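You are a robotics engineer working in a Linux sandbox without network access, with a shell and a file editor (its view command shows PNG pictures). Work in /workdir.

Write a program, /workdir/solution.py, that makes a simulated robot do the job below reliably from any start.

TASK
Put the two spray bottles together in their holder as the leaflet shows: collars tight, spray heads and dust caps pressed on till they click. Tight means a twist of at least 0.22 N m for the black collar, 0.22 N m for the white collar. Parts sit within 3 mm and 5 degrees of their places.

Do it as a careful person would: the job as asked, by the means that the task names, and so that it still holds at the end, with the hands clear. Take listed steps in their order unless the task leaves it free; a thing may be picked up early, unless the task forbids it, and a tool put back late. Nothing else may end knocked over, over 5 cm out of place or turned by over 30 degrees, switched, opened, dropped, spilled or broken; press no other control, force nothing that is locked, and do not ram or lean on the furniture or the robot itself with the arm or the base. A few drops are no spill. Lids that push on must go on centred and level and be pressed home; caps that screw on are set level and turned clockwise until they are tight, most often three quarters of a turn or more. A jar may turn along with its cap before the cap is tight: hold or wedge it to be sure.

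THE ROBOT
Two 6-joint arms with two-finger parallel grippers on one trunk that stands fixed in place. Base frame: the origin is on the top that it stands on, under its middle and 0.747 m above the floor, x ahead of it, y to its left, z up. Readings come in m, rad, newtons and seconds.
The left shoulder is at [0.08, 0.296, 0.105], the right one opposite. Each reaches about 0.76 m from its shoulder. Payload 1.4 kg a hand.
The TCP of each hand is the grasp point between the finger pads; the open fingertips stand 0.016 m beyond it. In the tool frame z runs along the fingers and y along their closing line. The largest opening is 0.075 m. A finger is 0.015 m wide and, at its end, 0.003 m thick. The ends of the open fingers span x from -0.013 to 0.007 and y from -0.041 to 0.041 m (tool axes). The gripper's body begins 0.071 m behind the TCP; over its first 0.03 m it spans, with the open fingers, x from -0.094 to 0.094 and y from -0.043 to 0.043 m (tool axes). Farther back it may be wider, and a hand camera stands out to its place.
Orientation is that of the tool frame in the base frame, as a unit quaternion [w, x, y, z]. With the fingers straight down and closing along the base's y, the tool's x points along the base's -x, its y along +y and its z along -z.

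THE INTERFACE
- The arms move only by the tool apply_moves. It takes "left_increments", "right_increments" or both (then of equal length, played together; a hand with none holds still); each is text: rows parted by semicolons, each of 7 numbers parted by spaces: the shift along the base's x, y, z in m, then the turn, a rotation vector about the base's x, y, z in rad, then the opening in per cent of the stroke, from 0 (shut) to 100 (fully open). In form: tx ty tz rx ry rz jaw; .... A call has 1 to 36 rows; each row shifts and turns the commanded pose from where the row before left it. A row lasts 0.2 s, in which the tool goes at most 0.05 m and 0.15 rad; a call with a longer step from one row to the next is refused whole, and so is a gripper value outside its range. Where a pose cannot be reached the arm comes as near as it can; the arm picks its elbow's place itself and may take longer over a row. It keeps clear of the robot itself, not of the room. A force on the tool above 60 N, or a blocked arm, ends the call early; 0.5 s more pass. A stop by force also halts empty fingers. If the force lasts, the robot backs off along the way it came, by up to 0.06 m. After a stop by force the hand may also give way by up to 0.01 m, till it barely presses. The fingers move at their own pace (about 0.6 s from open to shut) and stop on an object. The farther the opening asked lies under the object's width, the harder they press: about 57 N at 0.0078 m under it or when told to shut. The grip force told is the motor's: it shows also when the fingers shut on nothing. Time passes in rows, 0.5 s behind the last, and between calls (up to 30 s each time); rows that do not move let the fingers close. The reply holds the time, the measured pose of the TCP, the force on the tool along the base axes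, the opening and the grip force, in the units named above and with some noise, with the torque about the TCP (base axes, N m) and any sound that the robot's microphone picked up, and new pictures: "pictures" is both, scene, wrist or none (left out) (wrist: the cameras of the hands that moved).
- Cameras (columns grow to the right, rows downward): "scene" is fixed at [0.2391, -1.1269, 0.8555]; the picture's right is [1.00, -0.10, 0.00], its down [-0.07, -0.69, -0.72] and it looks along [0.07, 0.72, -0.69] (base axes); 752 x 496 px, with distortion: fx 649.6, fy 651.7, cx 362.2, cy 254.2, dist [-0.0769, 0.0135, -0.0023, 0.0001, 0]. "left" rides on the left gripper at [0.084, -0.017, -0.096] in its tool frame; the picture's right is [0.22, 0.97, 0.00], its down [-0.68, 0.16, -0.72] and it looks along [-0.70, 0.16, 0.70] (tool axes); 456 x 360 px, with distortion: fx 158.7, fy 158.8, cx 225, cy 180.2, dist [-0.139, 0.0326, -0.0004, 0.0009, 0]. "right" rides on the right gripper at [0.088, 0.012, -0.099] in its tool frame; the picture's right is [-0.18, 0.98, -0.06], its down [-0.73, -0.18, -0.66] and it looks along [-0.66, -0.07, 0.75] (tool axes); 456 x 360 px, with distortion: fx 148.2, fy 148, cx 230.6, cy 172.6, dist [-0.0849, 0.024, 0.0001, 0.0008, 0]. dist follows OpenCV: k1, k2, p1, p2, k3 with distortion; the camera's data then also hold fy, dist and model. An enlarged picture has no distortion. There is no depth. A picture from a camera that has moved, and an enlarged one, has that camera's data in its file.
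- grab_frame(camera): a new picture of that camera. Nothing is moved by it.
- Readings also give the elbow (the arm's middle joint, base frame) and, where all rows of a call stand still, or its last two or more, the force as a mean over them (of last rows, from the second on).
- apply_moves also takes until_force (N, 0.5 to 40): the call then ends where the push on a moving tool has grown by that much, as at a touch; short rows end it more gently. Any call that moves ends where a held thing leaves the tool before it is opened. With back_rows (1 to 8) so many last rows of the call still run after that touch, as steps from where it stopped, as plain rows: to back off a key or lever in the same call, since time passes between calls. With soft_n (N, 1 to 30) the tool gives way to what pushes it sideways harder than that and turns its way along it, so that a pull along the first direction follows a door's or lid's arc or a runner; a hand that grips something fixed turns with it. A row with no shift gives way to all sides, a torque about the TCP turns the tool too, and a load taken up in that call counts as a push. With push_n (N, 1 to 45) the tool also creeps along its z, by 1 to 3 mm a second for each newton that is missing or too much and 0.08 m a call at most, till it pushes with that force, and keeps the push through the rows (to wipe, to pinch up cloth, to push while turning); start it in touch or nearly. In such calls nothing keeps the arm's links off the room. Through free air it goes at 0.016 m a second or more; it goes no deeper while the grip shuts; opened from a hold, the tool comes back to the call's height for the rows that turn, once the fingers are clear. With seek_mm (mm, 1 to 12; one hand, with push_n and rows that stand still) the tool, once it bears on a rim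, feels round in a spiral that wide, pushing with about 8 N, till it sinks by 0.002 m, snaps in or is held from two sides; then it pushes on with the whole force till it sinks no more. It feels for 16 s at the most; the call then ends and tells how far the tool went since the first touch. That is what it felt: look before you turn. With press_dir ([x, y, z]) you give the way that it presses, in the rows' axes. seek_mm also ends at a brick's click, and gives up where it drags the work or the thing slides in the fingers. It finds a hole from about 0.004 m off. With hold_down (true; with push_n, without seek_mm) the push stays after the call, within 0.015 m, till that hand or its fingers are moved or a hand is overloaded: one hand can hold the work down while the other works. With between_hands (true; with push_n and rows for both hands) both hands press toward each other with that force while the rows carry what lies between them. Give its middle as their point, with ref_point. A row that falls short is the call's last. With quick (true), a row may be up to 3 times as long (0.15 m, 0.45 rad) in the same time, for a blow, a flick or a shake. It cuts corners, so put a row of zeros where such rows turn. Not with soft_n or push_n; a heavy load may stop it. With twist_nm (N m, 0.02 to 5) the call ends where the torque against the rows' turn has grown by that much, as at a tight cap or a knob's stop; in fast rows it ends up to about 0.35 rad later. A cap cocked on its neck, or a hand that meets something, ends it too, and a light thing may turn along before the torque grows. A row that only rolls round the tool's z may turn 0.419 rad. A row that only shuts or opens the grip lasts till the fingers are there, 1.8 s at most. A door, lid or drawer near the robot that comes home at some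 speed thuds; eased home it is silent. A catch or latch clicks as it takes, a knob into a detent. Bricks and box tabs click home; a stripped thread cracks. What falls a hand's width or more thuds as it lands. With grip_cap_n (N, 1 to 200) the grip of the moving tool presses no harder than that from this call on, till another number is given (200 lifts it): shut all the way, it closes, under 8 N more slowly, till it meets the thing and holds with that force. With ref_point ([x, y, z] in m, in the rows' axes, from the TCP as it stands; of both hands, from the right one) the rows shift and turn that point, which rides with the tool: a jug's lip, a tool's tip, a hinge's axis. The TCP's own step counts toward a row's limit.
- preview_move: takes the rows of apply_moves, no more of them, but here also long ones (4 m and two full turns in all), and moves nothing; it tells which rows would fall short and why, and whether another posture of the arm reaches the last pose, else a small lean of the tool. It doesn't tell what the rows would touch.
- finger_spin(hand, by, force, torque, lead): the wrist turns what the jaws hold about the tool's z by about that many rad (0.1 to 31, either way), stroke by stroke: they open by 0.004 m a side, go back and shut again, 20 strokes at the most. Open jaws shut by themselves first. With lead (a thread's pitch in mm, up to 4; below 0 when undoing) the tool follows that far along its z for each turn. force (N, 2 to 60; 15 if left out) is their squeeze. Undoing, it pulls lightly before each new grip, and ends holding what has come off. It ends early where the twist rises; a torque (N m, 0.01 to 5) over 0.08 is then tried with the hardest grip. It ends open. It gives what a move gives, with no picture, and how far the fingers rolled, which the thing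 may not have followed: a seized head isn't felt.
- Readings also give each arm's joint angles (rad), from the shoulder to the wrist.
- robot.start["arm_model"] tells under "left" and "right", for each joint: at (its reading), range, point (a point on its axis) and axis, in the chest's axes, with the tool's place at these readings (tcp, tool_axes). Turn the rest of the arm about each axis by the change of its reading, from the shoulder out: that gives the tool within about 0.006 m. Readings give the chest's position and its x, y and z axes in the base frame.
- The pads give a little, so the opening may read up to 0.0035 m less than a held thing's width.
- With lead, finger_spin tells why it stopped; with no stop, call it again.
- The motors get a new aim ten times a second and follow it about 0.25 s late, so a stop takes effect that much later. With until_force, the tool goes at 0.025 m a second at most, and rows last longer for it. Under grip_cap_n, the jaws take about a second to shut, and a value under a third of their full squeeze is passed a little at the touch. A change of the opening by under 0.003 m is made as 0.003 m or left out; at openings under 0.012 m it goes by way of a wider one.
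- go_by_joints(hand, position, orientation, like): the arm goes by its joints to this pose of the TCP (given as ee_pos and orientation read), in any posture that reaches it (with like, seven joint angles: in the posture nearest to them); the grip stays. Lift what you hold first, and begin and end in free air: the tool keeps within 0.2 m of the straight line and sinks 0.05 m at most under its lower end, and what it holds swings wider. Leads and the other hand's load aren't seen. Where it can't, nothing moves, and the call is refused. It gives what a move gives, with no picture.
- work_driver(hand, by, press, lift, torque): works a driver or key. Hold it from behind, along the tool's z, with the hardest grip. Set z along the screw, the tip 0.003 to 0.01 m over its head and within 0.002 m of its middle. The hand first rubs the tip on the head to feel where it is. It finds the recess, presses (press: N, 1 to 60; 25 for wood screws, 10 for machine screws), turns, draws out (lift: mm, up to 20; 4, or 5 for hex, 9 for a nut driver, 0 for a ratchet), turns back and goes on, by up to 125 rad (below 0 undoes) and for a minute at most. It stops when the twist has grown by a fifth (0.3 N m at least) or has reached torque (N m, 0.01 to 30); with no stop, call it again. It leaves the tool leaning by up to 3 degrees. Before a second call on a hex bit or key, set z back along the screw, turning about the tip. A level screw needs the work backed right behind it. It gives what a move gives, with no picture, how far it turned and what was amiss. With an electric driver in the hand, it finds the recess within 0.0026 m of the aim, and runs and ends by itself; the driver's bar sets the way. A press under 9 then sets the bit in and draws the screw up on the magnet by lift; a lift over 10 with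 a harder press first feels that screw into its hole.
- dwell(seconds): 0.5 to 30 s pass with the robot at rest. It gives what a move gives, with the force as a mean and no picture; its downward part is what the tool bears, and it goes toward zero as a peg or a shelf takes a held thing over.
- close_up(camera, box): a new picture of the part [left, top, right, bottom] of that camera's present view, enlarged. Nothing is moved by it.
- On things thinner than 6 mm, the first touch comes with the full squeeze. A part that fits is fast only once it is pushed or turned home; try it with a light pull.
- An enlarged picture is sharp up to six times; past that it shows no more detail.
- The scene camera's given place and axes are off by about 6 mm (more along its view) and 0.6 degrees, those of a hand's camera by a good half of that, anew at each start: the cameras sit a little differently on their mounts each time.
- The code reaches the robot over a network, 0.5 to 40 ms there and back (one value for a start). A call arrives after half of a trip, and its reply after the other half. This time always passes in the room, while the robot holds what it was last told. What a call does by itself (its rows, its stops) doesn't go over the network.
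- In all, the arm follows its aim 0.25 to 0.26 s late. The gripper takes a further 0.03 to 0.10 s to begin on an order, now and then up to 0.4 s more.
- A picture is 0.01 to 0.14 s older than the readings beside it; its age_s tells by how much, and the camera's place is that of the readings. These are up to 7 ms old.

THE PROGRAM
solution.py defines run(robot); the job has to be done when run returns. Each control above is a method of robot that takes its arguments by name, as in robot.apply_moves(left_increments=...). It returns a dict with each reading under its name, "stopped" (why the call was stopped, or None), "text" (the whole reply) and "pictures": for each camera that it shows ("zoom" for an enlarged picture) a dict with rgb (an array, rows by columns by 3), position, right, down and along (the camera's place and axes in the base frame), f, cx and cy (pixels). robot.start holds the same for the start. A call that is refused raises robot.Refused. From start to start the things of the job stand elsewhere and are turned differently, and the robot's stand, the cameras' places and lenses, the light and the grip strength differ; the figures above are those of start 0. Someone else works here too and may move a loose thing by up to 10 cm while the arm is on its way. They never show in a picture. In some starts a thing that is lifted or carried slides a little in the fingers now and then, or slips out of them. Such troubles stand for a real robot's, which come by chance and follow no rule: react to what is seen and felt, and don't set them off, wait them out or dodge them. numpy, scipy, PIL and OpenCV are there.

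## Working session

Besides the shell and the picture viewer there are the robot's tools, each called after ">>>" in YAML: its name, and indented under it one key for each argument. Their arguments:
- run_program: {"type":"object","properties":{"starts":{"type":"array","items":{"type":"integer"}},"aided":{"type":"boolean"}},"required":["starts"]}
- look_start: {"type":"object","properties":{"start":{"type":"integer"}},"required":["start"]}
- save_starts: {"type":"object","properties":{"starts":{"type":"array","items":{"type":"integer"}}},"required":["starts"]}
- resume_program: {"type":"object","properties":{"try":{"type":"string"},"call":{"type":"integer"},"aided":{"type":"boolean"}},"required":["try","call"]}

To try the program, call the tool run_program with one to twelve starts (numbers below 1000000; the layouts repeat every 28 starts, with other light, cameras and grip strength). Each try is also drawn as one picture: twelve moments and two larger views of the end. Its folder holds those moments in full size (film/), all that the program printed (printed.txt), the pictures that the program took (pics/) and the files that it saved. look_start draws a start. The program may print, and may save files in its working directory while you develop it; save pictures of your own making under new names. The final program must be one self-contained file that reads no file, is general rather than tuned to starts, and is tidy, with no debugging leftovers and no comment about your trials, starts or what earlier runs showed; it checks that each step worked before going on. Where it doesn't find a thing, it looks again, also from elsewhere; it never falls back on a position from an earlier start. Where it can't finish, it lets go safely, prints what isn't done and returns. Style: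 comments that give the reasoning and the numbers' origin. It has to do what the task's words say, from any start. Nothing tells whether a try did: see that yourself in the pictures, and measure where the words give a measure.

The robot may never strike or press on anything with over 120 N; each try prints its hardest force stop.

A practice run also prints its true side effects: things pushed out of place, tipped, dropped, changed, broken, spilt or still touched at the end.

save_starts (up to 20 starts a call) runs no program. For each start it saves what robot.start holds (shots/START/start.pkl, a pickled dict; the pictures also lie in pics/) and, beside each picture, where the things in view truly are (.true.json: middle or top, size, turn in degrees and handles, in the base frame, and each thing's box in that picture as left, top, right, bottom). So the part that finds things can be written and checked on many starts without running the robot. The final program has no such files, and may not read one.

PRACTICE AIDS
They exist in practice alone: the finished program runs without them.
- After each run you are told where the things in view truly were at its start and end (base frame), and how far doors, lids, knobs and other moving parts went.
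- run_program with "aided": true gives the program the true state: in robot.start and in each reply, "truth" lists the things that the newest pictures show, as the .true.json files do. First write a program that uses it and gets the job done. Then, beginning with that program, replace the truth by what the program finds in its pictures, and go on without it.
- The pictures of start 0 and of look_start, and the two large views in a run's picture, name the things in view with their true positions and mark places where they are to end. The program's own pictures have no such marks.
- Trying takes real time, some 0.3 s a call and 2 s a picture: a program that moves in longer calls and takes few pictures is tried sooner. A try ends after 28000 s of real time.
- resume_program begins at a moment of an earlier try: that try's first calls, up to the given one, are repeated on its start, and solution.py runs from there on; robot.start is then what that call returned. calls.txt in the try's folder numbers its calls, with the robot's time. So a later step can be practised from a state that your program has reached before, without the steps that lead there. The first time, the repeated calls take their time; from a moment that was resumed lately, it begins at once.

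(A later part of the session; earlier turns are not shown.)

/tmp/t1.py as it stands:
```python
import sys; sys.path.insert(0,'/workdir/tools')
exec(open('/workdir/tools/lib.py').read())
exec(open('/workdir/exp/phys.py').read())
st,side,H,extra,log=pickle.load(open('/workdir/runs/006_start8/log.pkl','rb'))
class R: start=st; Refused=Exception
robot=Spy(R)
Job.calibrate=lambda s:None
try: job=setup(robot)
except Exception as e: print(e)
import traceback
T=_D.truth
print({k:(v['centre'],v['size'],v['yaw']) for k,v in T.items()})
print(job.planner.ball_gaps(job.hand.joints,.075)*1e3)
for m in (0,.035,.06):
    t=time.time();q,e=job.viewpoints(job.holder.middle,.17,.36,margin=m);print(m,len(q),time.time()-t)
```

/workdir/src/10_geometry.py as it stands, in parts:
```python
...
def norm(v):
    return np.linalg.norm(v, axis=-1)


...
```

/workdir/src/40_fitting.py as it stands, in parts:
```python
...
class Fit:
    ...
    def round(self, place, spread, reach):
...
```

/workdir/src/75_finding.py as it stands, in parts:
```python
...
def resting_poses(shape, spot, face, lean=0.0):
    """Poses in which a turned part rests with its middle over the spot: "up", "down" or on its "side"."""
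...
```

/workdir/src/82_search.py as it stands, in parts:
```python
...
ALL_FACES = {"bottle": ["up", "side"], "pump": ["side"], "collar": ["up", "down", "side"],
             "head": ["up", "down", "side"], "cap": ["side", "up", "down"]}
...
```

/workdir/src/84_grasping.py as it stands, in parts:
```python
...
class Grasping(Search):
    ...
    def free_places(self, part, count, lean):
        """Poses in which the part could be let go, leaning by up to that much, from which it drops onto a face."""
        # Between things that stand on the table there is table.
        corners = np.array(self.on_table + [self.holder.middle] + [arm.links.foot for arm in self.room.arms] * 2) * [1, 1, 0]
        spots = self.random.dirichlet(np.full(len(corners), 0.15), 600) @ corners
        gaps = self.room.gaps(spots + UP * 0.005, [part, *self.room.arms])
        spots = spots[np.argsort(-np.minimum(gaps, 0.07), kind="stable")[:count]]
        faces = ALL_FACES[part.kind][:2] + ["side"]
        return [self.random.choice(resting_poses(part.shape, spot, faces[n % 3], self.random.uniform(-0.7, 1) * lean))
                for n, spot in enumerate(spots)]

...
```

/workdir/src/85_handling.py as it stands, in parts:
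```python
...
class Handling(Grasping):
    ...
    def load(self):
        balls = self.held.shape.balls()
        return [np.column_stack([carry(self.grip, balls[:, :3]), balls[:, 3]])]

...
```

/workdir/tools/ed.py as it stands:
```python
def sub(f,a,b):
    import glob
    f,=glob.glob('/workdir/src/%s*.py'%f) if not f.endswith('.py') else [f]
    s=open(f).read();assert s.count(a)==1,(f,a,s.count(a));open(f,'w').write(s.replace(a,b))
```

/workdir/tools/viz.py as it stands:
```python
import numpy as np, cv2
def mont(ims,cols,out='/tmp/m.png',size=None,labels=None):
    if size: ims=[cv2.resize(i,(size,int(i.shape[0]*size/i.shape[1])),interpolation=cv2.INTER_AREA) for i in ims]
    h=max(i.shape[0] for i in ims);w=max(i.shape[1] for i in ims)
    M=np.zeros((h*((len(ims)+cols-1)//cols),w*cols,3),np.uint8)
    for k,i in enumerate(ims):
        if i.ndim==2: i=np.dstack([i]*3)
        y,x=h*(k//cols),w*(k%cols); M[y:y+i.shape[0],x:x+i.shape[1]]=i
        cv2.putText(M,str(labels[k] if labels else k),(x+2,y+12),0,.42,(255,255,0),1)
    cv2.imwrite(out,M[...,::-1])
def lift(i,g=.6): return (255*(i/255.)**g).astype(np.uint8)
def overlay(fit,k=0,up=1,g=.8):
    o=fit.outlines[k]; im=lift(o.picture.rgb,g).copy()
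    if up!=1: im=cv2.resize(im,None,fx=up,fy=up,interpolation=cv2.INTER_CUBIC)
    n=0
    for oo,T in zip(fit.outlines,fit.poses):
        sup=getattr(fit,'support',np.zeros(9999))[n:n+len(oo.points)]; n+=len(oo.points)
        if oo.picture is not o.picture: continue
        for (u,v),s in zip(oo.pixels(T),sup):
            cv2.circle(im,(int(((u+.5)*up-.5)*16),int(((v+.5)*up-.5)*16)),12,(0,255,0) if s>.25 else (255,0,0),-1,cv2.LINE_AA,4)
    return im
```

```bash
cd /workdir && cat src/85_*.py exp/t1.py tools/build.py tools/dev.py tools/ed.py tools/p.sh
```

```text
# ---------------------------------------------------------------------------------------------
# Picking parts up and setting them down.
# ---------------------------------------------------------------------------------------------

PADS = upright([0, 0, 0.009])    # where they touch a part, in the tool frame


class Handling(Grasping):
    held = None     # the part in the worker's hand
    grip = None     # its pose in the tool frame
    width = None    # its thickness between the pads

    @property
    def held_pose(self):
        return self.worker.tool @ self.grip

    def load(self):
        balls = self.held.shape.balls()
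        return [np.column_stack([carry(self.grip, balls[:, :3]), balls[:, 3]])]

    def sighting(self, part, guesses, reach, height):
        """A close-up of a resting part and its fit from each guess; None for one that the picture does not bear out."""
        points = surround(part.shape, part.pose, reach + 0.004)
        picture = self.worker.look(points[points[:, 2] > part.pose[2, 3] - 0.04 - reach])    # not a pump's hidden tube
        if picture is None:
            return None, [None] * len(guesses)
        blockers = self.room.blockers(picture, [part])
        if self.held:
            blockers += [moved_hull(h, inverse(picture.eye) @ self.held_pose) for h in self.held.shape.hulls]
        fits = [fit_resting(picture, part.shape, [guess], blockers, reach, height) for guess in guesses]
        trace("see " + part.name, *[x for fit in fits if fit for x in (fit, fit.x * 1e3)], fits[0] and fits[0].pose[:3, 3] * 1e3)
        return picture, [fit if fit and fit.score > LEAST_SCORE[part.kind] - 0.05 and len(fit.support) > 50
                         and abs(fit.x[2]) < 0.003 + 2 * height else None for fit in fits]

    def measure(self, part, reach, height=0.001):
        """Place a resting part anew, within reach of where it is thought to be; False if it is not there."""
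        _, (fit,) = self.sighting(part, [part.pose], reach, height)
        if fit:
            part.pose = fit.pose
        return bool(fit)

    def come_close(self, part, side):
        """Bring the camera near a part, as much as may be on that side of it."""
        arm, target = self.worker, carry(part.pose, UP * HOLDS[part.kind].height)
        q, eyes = arm.viewpoints(target, 0.14 if is_small(part) else 0.18, 0.28, 0.025)
        away = eyes[:, :3, 3] - target
        merit = unit(away) @ unit(side + UP) - 4 * norm(away) - 0.1 * norm(q - arm.joints) + 9 * self.room.in_sight(part, target, eyes)
        arm.try_travel(q[np.argsort(-merit)])

    def inspect(self, part):
        """Make sure from close by that a loose part is what and where it seems, and which end of it is which."""
        lead = 0.0
        flip = pose(about(0, math.pi), 2 * part.shape.middle)
        for side in np.outer([1, -1], part.pose[:3, 2]) if lies(part.pose) else [-UP]:
            self.come_close(part, side)
            guesses = [part.pose, part.pose @ flip] if is_small(part) else [part.pose]
            picture, fits = self.sighting(part, guesses, 0.007 if self.sunk(part) else 0.014, 0.002)
            best = best_fit(filter(None, fits))
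            if best is None:
                return False
            part.pose = best.pose if best is fits[0] else best.pose @ flip
            scores = [fit.score if fit else LEAST_SCORE[part.kind] - 0.1 for fit in fits]
            lead += scores[0] - scores[-1]
            if not self.sunk(part):
                number = kit_number(part.kind, tone(picture, part.shape, part.pose, self.room.blockers(picture, [part])))
                if number is not None and self.kits[number][part.kind] is not part:
                    return False
        trace("lead", lead)
        if lead < 0:
            part.pose = part.pose @ flip
        return True

    def track_down(self, part):
        """Have a fresh, close sighting of a loose part. If it is no longer where it was, search from there."""
        for _ in range(4):
            place = part.last_seen if part.pose is None else part.middle
            self.employ(next(arm for arm in self.arms_by_distance(place) if len(arm.calibration.hand_views) >= 6))
            if part.pose is None:
                self.worker.rise(0.14)
                self.search([part], place, 0.09, ALL_FACES)
            if self.inspect(part):
                return
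            self.mistakes.append((part.kind, part.pose[:3, 3]))
            self.lose(self.rack if self.in_rack(part) else part)
        raise Trouble(f"the {part.name} is not found")

    def measure_held(self):
        """Fit the held part in the hand camera's picture, for it may have slid or turned between the pads."""
        arm, part = self.worker, self.held
        if abs(arm.opening + 0.0012 - self.width) > 0.0027:    # the pads give
            raise Trouble(f"the fingers are not on the {part.name}")
        picture = arm.look(surround(part.shape, self.held_pose, 0.012))
        to_camera, blockers = inverse(arm.calibration.mount), self.room.blockers(picture)
        from_pads = inverse(PADS) @ self.grip

        def place(x):
            return [to_camera @ nudged(PADS, x) @ from_pads]

        def fitted(spread, start):
            return Fit([(picture, part.shape, blockers)], place, spread, start, (12, 8, 4, 2.5))

        guesses = [place([0, 0, 0, 0, tilt, 0])[0] for tilt in np.linspace(-0.3, 0.3, 21)]
        starts = [between(PADS, arm.calibration.mount @ T @ inverse(from_pads))
                  for _, T in likely_places(picture, part.shape, guesses, blockers, 0.01)]
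        slid = best_fit(fitted([0.005, 0.001, 0.005, 0.02, 0.2, 0.02], start) for start in [None] + starts)
        # One camera tells distance poorly, so if the part has hardly moved, what was known of it still counts.
        fit = slid if norm(slid.x[:3]) > 0.002 else fitted([0.0006, 0.001, 0.0006, 0.01, 0.04, 0.01], slid.x)
        trace("held " + part.name, fit, fit.x * 1e3, "w", arm.opening * 1e3)
        if fit.score < LEAST_SCORE[part.kind] - 0.12:
            raise Trouble(f"the {part.name} is not seen in the hand")
        self.grip = nudged(PADS, fit.x) @ from_pads

    def seize(self, part, pick):
        """Shut the fingers on a part, looking twice on the way: someone may have moved it."""
        self.employ(pick.arm)
        arm, grasp = self.worker, pick.turned @ pick.grasp.tool
        arm.asked_opening = pick.opening + pick.grasp.width * (self.scale - 1)
        arm.travel(arm.calibration.joints(drawn_back(arm, part.pose @ grasp, standoff(part))))
        for reach, distance in ((0.008, 0.6 * standoff(part)), (0.004, 0)):
            if not self.measure(part, reach):
                raise Trouble(f"the {part.name} is not where it was")
            arm.settle(drawn_back(arm, part.pose @ grasp, distance), 0.0007 + 0.02 * distance)
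        self.grip = inverse(arm.tool) @ part.pose @ pick.turned
        self.grip[1, 3] = inverse(pick.grasp.tool)[1, 3]    # the jaws centre it
        self.held, self.width, part.pose = part, pick.grasp.width * self.scale, None
        arm.grip(0, grip_cap_n=HOLDS[part.kind].squeeze)
        self.measure_held()

    def pick_up(self, part, pick):
        sunk = self.sunk(part)
        self.seize(part, pick)
        arm = self.worker
        arm.pursue(shifted(arm.tool, UP * HOLDS[part.kind].lift) if sunk else drawn_back(arm, arm.tool, standoff(part)))

    def bring(self, places, lift, twist=0):
        """Carry the held part to lift above the handiest of the places. Returns that place, turned to suit the arm."""
        arm, grasp = self.worker, Grasp(inverse(self.grip)[None], np.array([self.width]), 0)
        choices = [self.options(arm, self.held, grasp, place, 0.008, lift, twist, care=0.3) for place in places]
        (cost,), (place,) = min(choices, key=lambda choice: choice[0][0])
        if not np.isfinite(cost):
            raise Trouble(f"the {self.held.name} cannot be set down as it is held")
        arm.travel(arm.calibration.joints(shifted(place, UP * lift) @ grasp.tool[0]), self.load(), 0.15)
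        self.measure_held()
        return place

    def lower(self, place, height):
        """Take the held part straight down from that height to a place. Returns how far short of it the part stopped."""
        arm, T, past = self.worker, place @ inverse(self.grip), []
        arm.settle(shifted(T, UP * height))
        while height > -0.006:
            height -= np.clip(height / 5, 0.0015, 0.01)
            miss = arm.pursue(shifted(T, UP * height), upward=0)
            left = height - miss[2]
            past.append((height, left))
            trace("lower", height * 1e3, miss * 1e3, arm.force)
            # The force reading is too coarse for parts this light; being held up shows in the way made.
            earlier = [was for asked, was in past if asked - height > 0.004]
            if left < 0.0006 or earlier and earlier[-1] - left < 0.001:
                break
        return left

    def release(self):
        arm, part = self.worker, self.held
        part.pose, self.held = self.held_pose, None
        arm.relax()
        arm.grip(arm.opening + 0.009)
        arm.pursue(drawn_back(arm, arm.tool, standoff(part)))

    def set_down(self, places):
        part, place = self.held, self.bring(places, 0.012)
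        self.lower(place, 0.012)
        self.release()
        part.pose = place

    def draw_out(self, part):
        """With the shut fingertips behind it, draw a part to where the fingers can get round it."""
        arm, count = self.worker, 6000
        centre, height = part.middle * [1, 1, 0], min(1.2 * part.middle[2], 0.014)
        ways, behind = heading(self.random.uniform(0, 2 * math.pi, count)), self.random.uniform(0.012, 0.045, (count, 1))
        bearing = math.atan2(*(centre - arm.links.foot)[1::-1])
        turns = arm.links.tool(self.random.uniform([bearing - 0.4, 0, 1.4, 0.6, 1.1, -2], [bearing + 0.4, 0, 3.1, 0.6, 2, 2], (count, 6)))
        starts = pose(turns[:, :3, :3], centre + UP * height - ways * behind) @ upright(-UP * FINGERTIP)
        ends = shifted(starts, ways * (behind + 0.045))
        stations = [shifted(starts, UP * 0.025), starts, ends, shifted(ends, UP * 0.025 - ways * 0.006)]
        room = np.min([self.room.gaps(centre + UP * 0.005 + ways * far, [part, arm]) for far in (0.02, 0.04, 0.06)], 0)
        cost = (np.abs(norm(centre + ways * 0.06 - arm.links.foot) - 0.33) - np.minimum(room, 0.04) + behind[:, 0]
                + 0.03 * turns[:, 2, 2] + 0.02 * np.abs((turns[:, :3, 0] * ways).sum(1)))
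        left = np.flatnonzero(room > part.shape.radius)
        for number, T in enumerate(stations):
            q = arm.calibration.joints(T[left])
            left, q = left[arm.slack(q) > 0.04], q[arm.slack(q) > 0.04]
            left = left[arm.ball_gaps(q, 0.002, ignore=[part] * (number > 1)).min(-1) > 0.003]
        if not len(left):
            raise Trouble(f"the fingers cannot get at the {part.name}")
        above, start, end, clear = (T[left[cost[left].argmin()]] for T in stations)
        trace("draw", len(left), start, end[:3, 3])
        arm.asked_opening = 0.002
        arm.travel(arm.calibration.joints(above))
        arm.settle(above, 0.001)
        for T in (start, start, shifted(start, (end - start)[:3, 3] / 2), end, clear):
            arm.pursue(T, 0.03)
        self.lose(part)

    def fetch(self, part, seat, twist):
        """Get a part into a hand in such a way that it can go to its seat."""
        for _ in range(6):
            self.track_down(part)
            pick = self.plan(part, seat, twist)
            if pick is None:
                self.draw_out(part)
                continue
            self.pick_up(part, pick)
            if pick.goal is None:
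                return
            self.set_down([pick.goal])
        raise Trouble(f"no grasp takes the {part.name} to its place")


def put(S,part,base,rise,twist=0):
    seat=lambda:upright((base.pose[:3,3] if isinstance(base,Thing) else base)+UP*rise*S.scale)
    for i in range(4):
        try: S.fetch(part,seat(),twist);break
        except Trouble as t:
            trace('TROUBLE',t,tru(part.name))
            if S.held: S.release();S.lose(part)
    lift=HOLDS[part.kind].lift;place=S.bring([seat()],lift,twist)
    if isinstance(base,Thing): S.measure(base,.004);place[:3,3]=seat()[:3,3]
    d=unit((place[:3,3]-carry(S.worker.tool,S.worker.calibration.mount[:3,3]))*[1,1,0]);l=np.cross(UP,d)
    for o in (0*d,d,-d,l,-l,2*d,-2*d):
        left=S.lower(shifted(place,o*.0012),lift);trace('LEFT',part.name,left*1e3,o);lift=left+.004
        if left<.002: break
    S.place=place
@guarded
def run(robot):
    S=Handling(robot);S.find_holder();S.calibrate_worker();a=S.worker
    trace('cal',norm(a.calibration.misfits()),S.holder.pose[:2,3])
    S.take_stock();S.holder_pictures=[];checkpoint(S,'stock')
    def done(p): S.release();p.pose=S.place;S.measure(p,.004,.003);trace(tru(p.name))
    for k,s in zip(S.kits,S.sockets): put(S,k['bottle'],s,.008);done(k['bottle'])
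    for k in S.kits: put(S,k['pump'],k['bottle'],.0903);done(k['pump'])
    checkpoint(S,'pumps')
    k=S.kits[0];put(S,k['collar'],k['bottle'],.087,6);checkpoint(S,'collar')
import sys,glob,base64,zlib,re
# build.py [extra.py] [run label]
s=''.join(open(f).read() for f in sorted(glob.glob('/workdir/src/[0-9]*.py')))+open('/workdir/tools/dev.py').read()
if len(sys.argv)>3:
    run,label=sys.argv[2:4]
    call=int(re.search(r'CHECKPOINT %s (\d+)'%label,open(f'/workdir/runs/{run}/printed.txt').read()).group(1))
    s+='_CK=%r\n_CALL=%d\n'%(base64.b64encode(zlib.compress(open(f'/workdir/runs/{run}/ck_{label}.pkl','rb').read())),call);print('call',call)
else: s+='_CK=None\n'
s+=open(sys.argv[1]).read()
open('/workdir/solution.py','w').write(s);compile(s,'solution.py','exec')
# ---- development harness (not in the final program)
import pickle, time, os
np.set_printoptions(precision=2,suppress=True,linewidth=220)
class _D: n=0; calls=0; truth={}; t0=time.time(); last=None; clock=0; save=True; log=[]
def _slim(self):
    d=dict(self.__dict__); d['fields']={}; d.pop('smooth',None); return d
def _fat(self,d):
    self.__dict__.update(d); self.smooth=cv2.GaussianBlur(self.rgb.astype(np.float32),(0,0),0.8)
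Picture.__getstate__=_slim; Picture.__setstate__=_fat
def _fmt(a):
    return '%.3f'%a if isinstance(a,(float,np.floating)) else str(a)
def trace(label,*args):
    out=[]
    for a in args:
        if isinstance(a,Fit):
            _D.n+=1; out.append('[f%d s%.2f sh%.2f su%.1f]'%(_D.n,a.score,a.share,a.surprise))
            if not _D.save: continue
            ims={};n=0
            for o,T in zip(a.outlines,a.poses):
                im=ims.setdefault(id(o.picture),(255*(o.picture.rgb/255.)**.7).astype(np.uint8))
                sup=getattr(a,'support',np.zeros(99999))[n:n+len(o.points)]; n+=len(o.points)
                for (u,v),s in zip(o.pixels(T),sup): cv2.circle(im,(int(u*16),int(v*16)),10,(0,255,0) if s>.25 else (255,0,0),-1,cv2.LINE_AA,4)
            for k,im in enumerate(list(ims.values())[::-1][:2]): cv2.imwrite('f%03d%s_%s.jpg'%(_D.n,'ab'[k],label.replace(' ','_')),im[...,::-1],[1,92])
        else: out.append(_fmt(a))
    print('#%d'%_D.calls,label,*out)
def trace_spots(p,spots,bl):
    im=p.rgb.copy();im[open_view(p,bl)<.99,1]//=2;_D.n+=1
    for s,z in spots:
        u,v=p.project(carry(inverse(p.eye),s));cv2.circle(im,(int(u),int(v)),7,(255,0,0),1)
    if _D.save: cv2.imwrite('f%03d_spots.jpg'%_D.n,im[...,::-1])
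class Spy:
    def __init__(self,robot):
        self._r=robot; self.start=robot.start; self.Refused=robot.Refused; self._t(robot.start)
    def _t(self,r):
        for t in r.get('truth') or []: _D.truth[t['name']]=t
    def __getattr__(self,n):
        if n.startswith('_'): raise AttributeError(n)
        def f(**k):
            _D.calls+=1; r=getattr(self._r,n)(**k); self._t(r); _D.last=r if 'right_torque' in r else _D.last; _D.log.append((_D.calls,n,k,{a:b for a,b in r.items() if a not in('pictures','truth')}))
            if n not in('close_up','grab_frame'):
                odd=[l for l in r['text'].split('\n') if not l.startswith(('clock','left_','right_','chest','left joints','right joints','head pan'))]
                if odd and n!='preview_move': print('#%d'%_D.calls,'   >>',n,' | '.join(odd)[:400])
            return r
        return f
    def __reduce__(self): return (int,())
def truth(name):
    w=name.split();return next((t for k,t in _D.truth.items() if k.split()[-1]==w[-1] and (len(w)==1 or k.split()[0]==w[0])),None)
def tru(name):
    t=truth(name)
    return t and 'TRUE %s z%s yaw %d tilt %d'%(t['centre'],t['foot_top_z'],t['yaw'],t['tilt'])
class _P(pickle.Pickler):
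    def persistent_id(self,o):
        if isinstance(o,type) and globals().get(o.__name__) is o and o.__module__==Picture.__module__: return o.__name__
class _U(pickle.Unpickler):
    def persistent_load(self,n): return globals()[n]
def dump(o,name):
    with open(name,'wb') as f: _P(f).dump(o)
def undump(f): return _U(open(f,'rb') if isinstance(f,str) else f).load()
def checkpoint(job,label):
    dump(job,'ck_%s.pkl'%label); print('CHECKPOINT',label,_D.calls,'real %.0f'%(time.time()-_D.t0))
def restore(robot):
    import base64,io,zlib
    job=undump(io.BytesIO(zlib.decompress(base64.b64decode(_CK)))); job.robot=job.worker.robot=job.helper.robot=robot; _D.calls=_CALL
    return job
def guarded(f):
    def run(robot):
        import traceback
        try: f(Spy(robot))
        except Exception: print('CRASH',traceback.format_exc())
        print('real %.0f cpu %.0f'%(time.time()-_D.t0,time.process_time()));print(' '*2600)
    return run
def sub(f,a,b):
    import glob
    f,=glob.glob('/workdir/src/%s*.py'%f) if not f.endswith('.py') else [f]
    s=open(f).read();assert s.count(a)==1,(f,a,s.count(a));open(f,'w').write(s.replace(a,b))
#!/bin/bash
# p.sh [run] : compact printed.txt of (latest) run
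d=${1:-$(ls /workdir/runs | tail -1)}; grep -v -e settle -e "^.$" /workdir/runs/$d/printed.txt | sed 's/  */ /g;s/\[ /[/g' | cut -c1-${W:-330}
```

```bash
cd /workdir && W=170 tools/p.sh 027_start24 | tail -32; for s in 8 5 15 16 24; do echo == $s; W=150 tools/p.sh 027_start$s | grep -e LEFT -e TROUBLE -e ' cal ' -e CHECKP -e 'scan' -e 'plan ' ; done
```

```text
#227 lower 6.577 [0.2 0.28 0.63 2.66 2.67 -4.74] [0. -0.3 -0.5]
#228 lower 5.077 [-0.02 0.01 0.93 3.88 0.19 6.76] [0.9 0. 0. ]
#229 lower 3.577 [-0.37 -0.7 0.45 1.42 1.33 6. ] [0.4 -0.5 -0.5]
#230 lower 2.077 [-0.24 -0.05 0.14 4.51 0.82 -0.07] [0.2 -0.3 1.1]
#231 lower 0.577 [0.73 0.16 0.56 -6.95 -3.39 -0.71] [-0.2 -0.4 -0.1]
#231 LEFT black pump 0.020 [0. 0. -0.]
#235 see black pump [f60 s0.68 sh0.61 su0.3] [-1.4 -0.38 -0.83 0.85] [134.33 -177.33 99.82]
#235 TRUE [0.141, -0.178, 0.063] z[0.009, 0.116] yaw -81 tilt 0
#237 see white pump [f61 s0.74 sh0.63 su0.1] [-0.36 0.75 -0.2 -1.56] [244.74 -305.3 90.45]
#237 lead 0.000
CRASH Traceback (most recent call last):
 File "solution.py", line 2077, in run
 try: f(Spy(robot))
 ~^^^^^^^^^^^^
 File "solution.py", line 2103, in run
 for k in S.kits: put(S,k['pump'],k['bottle'],.0903);done(k['pump'])
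 ~~~^^^^^^^^^^^^^^^^^^^^^^^^^^^^^^^
 File "solution.py", line 2085, in put
 try: S.fetch(part,seat(),twist);break
 ~~~~~~~^^^^^^^^^^^^^^^^^^^
 File "solution.py", line 1999, in fetch
 pick = self.plan(part, seat, twist)
 File "solution.py", line 1773, in plan
 for place in self.free_places(part, more, lean):
 ~~~~~~~~~~~~~~~~^^^^^^^^^^^^^^^^^^
 File "solution.py", line 1756, in free_places
 return [self.random.choice(resting_poses(part.shape, spot, faces[n % 3], self.random.uniform(-0.7, 1) * lean))
 ~~~~~^^^^^^^
IndexError: list index out of range

real 287 cpu 47
 
== 8
#48 cal [2.09 1.89 1.82 1.3 3.06 1.32 1.15 1.76 1.92 3.14 1.01 1.61 1.42] [0.37 -0.36]
#71 scan 0 ['amber bottle', 'grey cap', 'blue bottle']
#84 scan 1 []
CHECKPOINT stock 84 real 103
#86 plan amber bottle right goal 1 tilt 5 w 0.044 costs [0. 0.01 0.04 0. ] play 0.012
#121 LEFT amber bottle 0.577 [0. -0. -0.]
#127 plan blue bottle right goal 1 tilt 5 w 0.044 costs [0.01 0.01 0.04 0. ] play 0.012
#142 TROUBLE the arm was stopped (stopped in row 8 (right hand): the held thing left the tool; the commanded pose is now the measured one) TRUE [0.498
#149 scan 0 []
#153 plan blue bottle right goal 21 tilt 105 w 0.044 costs [2.87 0.13 1.07 2.09] play 0.006
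#187 plan blue bottle right goal 1 tilt 50 w 0.044 costs [0.41 0.22 0.44 0. ] play 0.012
#218 LEFT blue bottle 1.100 [0. -0. -0.]
#224 plan black pump right goal 1 tilt 40 w 0.012 costs [0.12 0.15 0.5 0. ] play 0.012
#261 LEFT black pump -0.155 [0. -0. -0.]
#267 plan white pump right goal 1 tilt 30 w 0.012 costs [0.09 0.15 0.41 0. ] play 0.012
#304 LEFT white pump 0.176 [0. -0. -0.]
CHECKPOINT pumps 308 real 351
#310 plan black collar right goal 1 tilt 10 w 0.028 costs [0.33 0.11 0.24 0. ] play 0.012
#340 LEFT black collar 6.056 [0. 0. -0.]
#351 LEFT black collar 6.004 [0.98 0.18 -0. ]
#364 LEFT black collar -0.835 [-0.98 -0.18 0. ]
CHECKPOINT collar 364 real 407
== 5
#54 cal [1.14 0.68 1. 1.47 1.49 5.27 1.27 2.06 1.34 1.72 1.04 0.84 1.18] [0.27 -0.35]
#73 scan 0 ['amber bottle', 'black head', 'grey cap', 'blue bottle', 'white collar', 'white head', 'clear cap']
#100 scan 1 ['black head', 'white collar']
#122 scan 2 ['black head']
#141 scan 3 ['black head']
#149 scan 4 []
CHECKPOINT stock 149 real 150
#151 plan amber bottle right goal 1 tilt 0 w 0.044 costs [0. 0.01 0. 0. ] play 0.012
#183 LEFT amber bottle 0.319 [0. -0. -0.]
#189 plan blue bottle right goal 1 tilt 0 w 0.044 costs [0. 0. 0. 0.] play 0.012
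#216 LEFT blue bottle -0.088 [0. -0. -0.]
#222 plan black pump right goal 1 tilt 25 w 0.012 costs [0.12 0.13 0.37 0. ] play 0.012
#262 LEFT black pump -0.876 [0. -0. -0.]
#268 plan white pump right goal 1 tilt 20 w 0.012 costs [0.13 0.13 0.32 0. ] play 0.012
#310 LEFT white pump 0.166 [0. -0. -0.]
CHECKPOINT pumps 314 real 312
#316 plan black collar right goal 1 tilt 20 w 0.028 costs [0.44 0.11 0.32 0. ] play 0.012
#357 LEFT black collar 4.106 [0. 0. -0.]
#368 LEFT black collar 4.554 [0.96 0.28 -0. ]
#381 LEFT black collar -0.068 [-0.96 -0.28 0. ]
CHECKPOINT collar 381 real 375
== 15
#51 cal [1.3 1.47 1.58 1.33 2.32 1.3 0.99 1.09 4.32 1.02 1.86 1.2 1.38] [0.24 -0.33]
#67 scan 0 ['black collar', 'white collar', 'clear cap']
#90 scan 1 ['white collar']
#96 scan 2 []
CHECKPOINT stock 96 real 114
#98 plan amber bottle right goal 1 tilt 5 w 0.044 costs [0. 0.04 0.04 0. ] play 0.012
#128 LEFT amber bottle 0.233 [0. -0. -0.]
#134 plan blue bottle right goal 1 tilt 5 w 0.044 costs [0.15 0.01 0.04 0. ] play 0.012
#166 LEFT blue bottle 0.310 [0. -0. -0.]
#172 plan black pump right goal 1 tilt 20 w 0.012 costs [0.12 0.29 0.32 0. ] play 0.012
#212 LEFT black pump -0.179 [0. -0. -0.]
#218 plan white pump right goal 1 tilt 25 w 0.012 costs [0.1 0.15 0.37 0. ] play 0.012
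#258 LEFT white pump 0.503 [0. -0. -0.]
CHECKPOINT pumps 262 real 276
#264 plan black collar right goal 1 tilt 15 w 0.028 costs [0.22 0.15 0.28 0. ] play 0.012
#300 LEFT black collar -0.209 [0. 0. -0.]
CHECKPOINT collar 300 real 312
== 16
#55 cal [1.62 1.66 1.79 1.68 1.88 1.93 4.98 1.19 2.21 1.6 1.33 3.01 2.37] [0.25 -0.29]
#67 scan 0 ['amber bottle', 'black pump', 'black collar', 'grey cap', 'blue bottle', 'white collar', 'white head']
#87 scan 1 ['black pump', 'black collar', 'grey cap']
#108 scan 2 ['black pump', 'black collar', 'grey cap']
#125 scan 3 []
CHECKPOINT stock 125 real 155
#127 plan amber bottle right goal 1 tilt 0 w 0.044 costs [0. 0. 0. 0.] play 0.012
#158 LEFT amber bottle 0.596 [0. -0. -0.]
#164 plan blue bottle right goal 1 tilt 0 w 0.044 costs [0.01 0.01 0. 0. ] play 0.012
#197 LEFT blue bottle 0.140 [0. -0. -0.]
#203 plan black pump right goal 1 tilt 20 w 0.012 costs [0.14 0.2 0.32 0. ] play 0.012
#244 LEFT black pump 0.017 [0. 0. -0.]
#250 plan white pump right goal 1 tilt 20 w 0.012 costs [0.12 0.14 0.32 0. ] play 0.012
#290 LEFT white pump 0.248 [0. -0. -0.]
CHECKPOINT pumps 294 real 321
#296 plan black collar right goal 1 tilt 5 w 0.028 costs [0.27 0.14 0.19 0. ] play 0.012
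#331 LEFT black collar 0.598 [0. 0. -0.]
CHECKPOINT collar 331 real 357
== 24
#48 cal [1.66 1.34 1.1 1.82 1.32 2.93 1.12 1.36 1.51 1.2 1.2 1.21 1.82] [0.13 -0.21]
#70 scan 0 ['black collar', 'white collar']
#86 scan 1 []
CHECKPOINT stock 86 real 99
#88 plan amber bottle right goal 1 tilt 0 w 0.044 costs [0.02 0.11 0. 0. ] play 0.012
#114 LEFT amber bottle 0.108 [0. 0. -0.]
#120 plan blue bottle left goal 1 tilt 40 w 0.044 costs [0.08 0.1 0.35 0. ] play 0.012
#191 LEFT blue bottle 0.291 [-0. -0. -0.]
#198 plan black pump right goal 1 tilt 25 w 0.012 costs [0.12 0.33 0.37 0. ] play 0.012
#231 LEFT black pump 0.020 [0. 0. -0.]
```

```bash
cd /workdir && cat exp/feas.py tools/lib.py tools/mock.py | head -120; python - <<'E'
import pickle,numpy as np
H=pickle.load(open('data/holders.pkl','rb'))
print(type(H)); 
for k in list(H)[:2]: print(k,H[k])
E
```

```text
exec(open('/workdir/tools/lib.py').read());exec(open('/workdir/tools/mock.py').read())
H=pickle.load(open('/workdir/data/holders.pkl','rb'))
def alltruth(n):
    T={}
    for m in range(n,140,28):
        for f in glob.glob(f'/workdir/runs/019_start{m}/d.pkl'): T.update(undump(f)[2])
        T.update(truth_of(m))
    return T
def world(n,cls):
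    S=cls(Mock(n));T=alltruth(n);_D.truth=T;S.holder.pose=H[n];room=S.room
    S.worker,S.helper=sorted(room.arms,key=lambda a:norm(a.links.foot-S.holder.middle))
    if 'leaflet' not in T: S.place_leaflet([room.locate(S.scene,S.scene.told)]+[a.framed(a.whole) for a in room.arms],-9)
    else: t=T['leaflet'];L=S.leaflet.shape=Leaflet(t['size'][0]/Leaflet.WIDTH);S.leaflet.pose=upright([*t['centre'][:2],0],t['yaw']*DEG)@upright(-L.middle*[1,1,0])
    room.widen(S.holder.middle,.3);room.widen(carry(S.leaflet.pose,S.leaflet.shape.corners));ring=S.holder.middle+.45*heading(np.arange(24)*math.pi/12);room.widen(ring[carry(inverse(S.leaflet.pose),ring)[:,1]<0])
    for a in room.arms: a.rise(.34);a.calibration.first_holder=H[n]
    S.scale=1;S.search=lambda *a:0;S.take_stock()
    for p in list(S.missing):
        t=truth(p.name)
        if t is None: continue
        c=np.array([*t['centre'][:2],0.])
        W=upright(c+UP*.089) if p.kind=='pump' else upright(c,t['yaw']*DEG)
        if p.kind=='cap': W=pose(about(2,t['yaw']*DEG)@about(1,math.pi/2),c+UP*.0125)@upright(-p.shape.middle)
        S.found(p,W)
    return S
RISE=dict(bottle=.008,pump=.098,collar=.095,head=.116,cap=.102)
if __name__=='__main__':
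  LOG=[];trace=lambda l,*a:LOG.append(a) if l.startswith('plan') else 0
  for n in ([int(x) for x in sys.argv[2:]] or sorted(H))[int(sys.argv[1])::2]:
    S=world(n,Grasping);out=[];S.room.widen(S.worker.links.foot-[.1,0,0],.22);W=S.worker;t0=time.time()
    for kind in RISE:
        for k,s in zip(S.kits,S.sockets):
            p=k[kind];seat=upright(s+UP*RISE[kind]);o=kind[:2]
            try:
              for hop in range(5):
                if p.pose is None: o+='?';break
                r=S.plan(p,seat,6*(kind=='collar'));L=LOG[-1];o+='>'*(hop>0)+'*'*(r.arm is not W)+('E' if L[5]!=HOLDS[kind].width else L[3][5:])+'~'*int(L[9]>.012)+('(%.1f)'%L[7][:3].sum())*int(L[7][:3].sum()>2)
                if r.arm is not S.worker: S.worker,S.helper=S.helper,S.worker
                if r.goal is None: break
                p.pose=r.goal
            except Trouble: o+='FAIL@%.0f'%(norm(p.middle-W.links.foot)*1e3)
            out.append(o);p.pose=shifted(seat,-UP*.007*(kind=='collar'))
    print(n,*out,'%.0fs'%(time.time()-t0),flush=True)
import glob,sys,pickle,time,json
sys.path.insert(0,'/workdir/tools')
for _f in sorted(glob.glob('/workdir/src/[0-9]*.py')): exec(compile(open(_f).read(),_f,'exec'))
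exec(open('/workdir/tools/dev.py').read()); _D.save=False
from viz import mont,lift,overlay
np.set_printoptions(precision=3,suppress=True,linewidth=200)
def truth_of(n):
    T={}
    for f in glob.glob(f'/workdir/shots/{n}/pics/*.true.json'):
        for t in json.load(open(f))['things']: T[t['name']]=t
    return T
def start_of(n): return pickle.load(open(f'/workdir/shots/{n}/start.pkl','rb'))
SHOTS=list(range(32))+[56,57,84,85]
def load_survey(path):
    d=undump(path);S=d[0] if isinstance(d,tuple) else d
    for a in S.room.arms:
        o=a.calibration
        if 'skew' not in o.value: o.value['skew']=np.zeros(1)
    return d
# kinematic mock robot (no physics, pictures = flat grey); for planning tests only
class Mock:
    Refused=ValueError
    def __init__(s,n):
        s.start=start_of(n);s.L={k:Links(s.start['arm_model'][k]) for k in('left','right')}
        s.T={k:L.tool(L.from_readings(s.start['arm_model'][k]['at'])) for k,L in s.L.items()};s.w={k:.075 for k in s.L};s.t=0;s.calls=0
        s.M={k:inverse(s.T[k])@Picture(s.start['pictures'][k]).told for k in s.L}
    def reply(s):
        r={'stopped':None,'text':''}
        for k,L in s.L.items():
            q=(L.joints(s.T[k])-L.zero)*L.sign;assert np.isfinite(q).all()
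            r.update({k+'_ee_pos':s.T[k][:3,3],k+'_orientation':Rotation.from_matrix(s.T[k][:3,:3]).as_quat()[[3,0,1,2]],k+'_joint angles':np.insert(q,2,0),k+'_width':s.w[k],k+'_wrist_force':[0,0,0],k+'_torque':[0,0,0],k+'_gripper_force':0})
        return r
    def apply_moves(s,**o):
        for k in s.L:
            for row in o.get(k+'_increments','').split(';') if k+'_increments' in o else ():
                v=np.array(row.split(),float);assert norm(v[:3])<=.05 and norm(v[3:6])<=.15;s.T[k]=nudged(s.T[k],v);s.w[k]=v[6]*.00075;s.t+=.2
        s.t+=.5;s.calls+=1;return s.reply()
    def grab_frame(s,camera):
        d=dict(s.start['pictures'][camera])
        if camera!='scene':
            C=s.T[camera]@s.M[camera];d.update(position=C[:3,3],right=C[:3,0],down=C[:3,1],along=C[:3,2])
        return {'pictures':{camera:d}}
    def close_up(s,camera,box): return {'pictures':{'zoom':s.grab_frame(camera)['pictures'][camera]}}
<class 'dict'>
0 [[-0.75477054 -0.6559889   0.          0.32923224]
 [ 0.6559889  -0.75477054  0.         -0.35762584]
 [ 0.          0.          1.         -0.        ]
 [ 0.          0.          0.          1.        ]]
1 [[ 0.16731414 -0.98590364  0.          0.17182167]
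 [ 0.98590364  0.16731414  0.          0.21958495]
 [ 0.          0.          1.          0.        ]
 [ 0.          0.          0.          1.        ]]
```

```bash
cd /workdir && python - <<'E'
import pickle,numpy as np
H=pickle.load(open('data/holders.pkl','rb'))
for k in sorted(H):
    T=H[k];s=[T[:2,3]+e*.0327*T[:2,0] for e in(-1,1)]
    f=np.array([.06,-.3*np.sign(T[1,3])])
    print(k,T[:2,3].round(2),[int(1e3*np.linalg.norm(x-f)) for x in s],end=' | ')
E
```

```text
0 [ 0.33 -0.36] [739, 681] | 1 [0.17 0.22] [498, 564] | 2 [ 0.24 -0.24] [598, 539] | 3 [0.27 0.26] [570, 630] | 4 [ 0.26 -0.31] [672, 612] | 6 [0.36 0.27] [612, 676] | 7 [0.29 0.31] [621, 675] | 8 [ 0.36 -0.37] [761, 704] | 9 [ 0.36 -0.35] [741, 684] | 10 [ 0.21 -0.3 ] [648, 587] | 11 [ 0.33 -0.3 ] [680, 625] | 12 [ 0.27 -0.27] [636, 583] | 13 [ 0.28 -0.33] [697, 640] | 14 [ 0.42 -0.24] [669, 621] | 17 [ 0.28 -0.25] [624, 570] | 18 [ 0.29 -0.3 ] [668, 615] | 19 [ 0.24 -0.28] [637, 573] | 20 [ 0.31 -0.28] [658, 600] | 21 [ 0.37 -0.31] [709, 653] | 22 [ 0.33 -0.32] [708, 651] | 23 [ 0.32 -0.31] [696, 639] | 24 [ 0.12 -0.21] [545, 482] | 25 [ 0.26 -0.33] [694, 634] | 26 [ 0.35 -0.29] [684, 629] | 27 [ 0.32 -0.34] [717, 658] | 
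```

```bash
cd /workdir && ls runs/027_start8 | grep -v jpg | head -20; ls runs/027_start8/film | head -20; ls runs/027_start8/pics | tail -3; ls /workdir /workdir/data
```

```text
calls.txt
ck_collar.pkl
ck_pumps.pkl
ck_stock.pkl
film
film.png
pics
printed.txt
solution.py
00_0s.png
01_23s.png
02_44s.png
03_68s.png
04_90s.png
05_113s.png
06_134s.png
07_177s.png
08_221s.png
09_278s.png
10_326s.png
11_402s.png
364_zoom.png
365_zoom.json
365_zoom.png
/workdir:
data
exp
old
pics
runs
shots
solution.py
src
start0
tools

/workdir/data:
V.pkl
holders.pkl
```

```bash
cd /workdir
python - <<'E'
exec(open('/workdir/tools/ed.py').read())
sub('84','''        faces = ALL_FACES[part.kind][:2] + ["side"]
        return [self.random.choice(resting_poses(part.shape, spot, faces[n % 3], self.random.uniform(-0.7, 1) * lean))''',
'''        faces = (ALL_FACES[part.kind] + ["side"] * 2)[:2] + ["side"]
        return [self.random.choice(resting_poses(part.shape, spot, faces[n % 3], self.random.uniform(-0.7, 1) * lean))''')
E
grep -n -A32 "^def resting_poses" src/75_finding.py; grep -n -A8 "^def surround\|^def around" src/75_finding.py; grep -n -A45 "^def tone" src/75_finding.py
```

```text
85:def resting_poses(shape, spot, face, lean=0.0):
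86-    """Poses in which a turned part rests with its middle over the spot: "up", "down" or on its "side"."""
87-    if face == "side":
88-        turns = about(2, np.arange(16) * math.pi / 8) @ about(1, math.pi / 2 - shape.lean - lean)
89-    else:
90-        turns = about(1, [0 if face == "up" else math.pi])
91-    r, z = shape.profile.T
92-    height = (r * abs(turns[0, 2, 0]) - (z - shape.middle[2]) * turns[0, 2, 2]).max()
93-    return pose(turns, [spot[0], spot[1], height]) @ upright(-shape.middle)
94-
95-
96-def tone(picture, shape, place, blockers, on_table=True):
97-    """The log ratio of a thing's colour to that of its ground; None if that should be the grey table but is not."""
98-    T = inverse(picture.eye) @ place
99-    pixels = picture.project(surround(shape, T, 0.012))
100-    grid = np.dstack(np.meshgrid(*np.linspace(pixels.min(0), pixels.max(0), 70).T)).reshape(-1, 2)
101-    rays, away = picture.rays(grid), norm(carry(T, shape.corners))
102-    within = [hidden(rays * 2 * away.max(), np.zeros(3), [moved_hull(h, T, grow * MM) for h in shape.hulls]) for grow in (-1, 3, 9)]
103-    seen, colours = picture.sees(rays * away.min(), blockers), np.log(sample(picture.smooth, grid) + 4)
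104-    inner, outer = colours[within[0] & seen], colours[within[2] & ~within[1] & seen]
105-    ground = outer[np.ptp(outer, axis=1) < GREY] if on_table else outer
106-    if min(len(inner), len(ground)) < 10 or len(ground) < 0.4 * len(outer):
107-        return None
108-    return np.percentile(inner, 25, axis=0) - np.median(ground, 0)    # its darker side, as glare makes even black look light
109-
110-
111-def kit_number(kind, ratio):
112-    """0 for the tone of the amber bottle or its dark parts, 1 for the blue bottle or its light ones, else None."""
113-    if ratio is None:
114-        return None
115-    light, warm = ratio.mean(), ratio[0] - ratio[2]
116-    if kind == "bottle":
117-        return None if light > 0 or abs(warm) < 0.22 else int(warm < 0)
9:def around(centre, reach):
10-    return centre + box_corners(*[(-reach, reach)] * 3)
11-
12-
13:def surround(shape, place, border):
14-    """Points round a shape at that place, for framing a close-up."""
15-    return carry(place, shape.corners + border * unit(shape.corners - shape.middle))
16-
17-
18-def open_view(picture, blockers=()):
19-    """Per pixel, 1 where neither the robot nor one of the blockers hides the table's plane."""
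20-    pixels = np.dstack(np.meshgrid(*[np.arange(1, n, 3) for n in picture.size])).astype(float)
21-    rays = picture.rays(pixels).reshape(-1, 3)
96:def tone(picture, shape, place, blockers, on_table=True):
97-    """The log ratio of a thing's colour to that of its ground; None if that should be the grey table but is not."""
98-    T = inverse(picture.eye) @ place
99-    pixels = picture.project(surround(shape, T, 0.012))
100-    grid = np.dstack(np.meshgrid(*np.linspace(pixels.min(0), pixels.max(0), 70).T)).reshape(-1, 2)
101-    rays, away = picture.rays(grid), norm(carry(T, shape.corners))
102-    within = [hidden(rays * 2 * away.max(), np.zeros(3), [moved_hull(h, T, grow * MM) for h in shape.hulls]) for grow in (-1, 3, 9)]
103-    seen, colours = picture.sees(rays * away.min(), blockers), np.log(sample(picture.smooth, grid) + 4)
104-    inner, outer = colours[within[0] & seen], colours[within[2] & ~within[1] & seen]
105-    ground = outer[np.ptp(outer, axis=1) < GREY] if on_table else outer
106-    if min(len(inner), len(ground)) < 10 or len(ground) < 0.4 * len(outer):
107-        return None
108-    return np.percentile(inner, 25, axis=0) - np.median(ground, 0)    # its darker side, as glare makes even black look light
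109-
110-
111-def kit_number(kind, ratio):
112-    """0 for the tone of the amber bottle or its dark parts, 1 for the blue bottle or its light ones, else None."""
113-    if ratio is None:
114-        return None
115-    light, warm = ratio.mean(), ratio[0] - ratio[2]
116-    if kind == "bottle":
117-        return None if light > 0 or abs(warm) < 0.22 else int(warm < 0)
118-    # Black is under a quarter as bright as the table and the grey cap under half. White in shade is half as bright.
119-    dark_below, light_above = (-0.5, -0.15) if kind == "cap" else (-1.05, -0.9)
120-    return None if abs(warm) > 0.35 or dark_below < light < light_above else int(light > dark_below)
121-
122-
123-def blue_end(pictures):
124-    """Which end of the holder (-1 or 1 along its x) has the blue label; 0 if the pictures do not show it.
125-
126-    pictures: pairs of a picture and the pose in it of the holder at its usual size.
127-    """
128-    blueness = {}
129-    for end in (-1, 1):
130-        for side in (-1, 1):
131-            patch = np.array([[x * end, 30.8 * side, z] for x in range(4, 62, 2) for z in (13, 16, 19)]) * MM
132-            views = []
133-            for picture, T in pictures:
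134-                points = carry(T, patch)
135-                if -unit(points[0]) @ T[:3, 1] * side > 0.15:
136-                    colours = np.log(sample(picture.smooth, picture.project(points)) + 4)
137-                    views.append(np.where(picture.sees(points), colours[:, 2] - colours[:, 0], -1))
138-            # The second best view counts, so that something blue before the holder does not mislead.
139-            blueness[end, side] = np.sort(np.sort(views, 0)[-2])[-4] if len(views) > 1 else -1
140-    best = max(blueness, key=blueness.get)
141-    return best[0] if blueness[best] > 0.1 else 0
```

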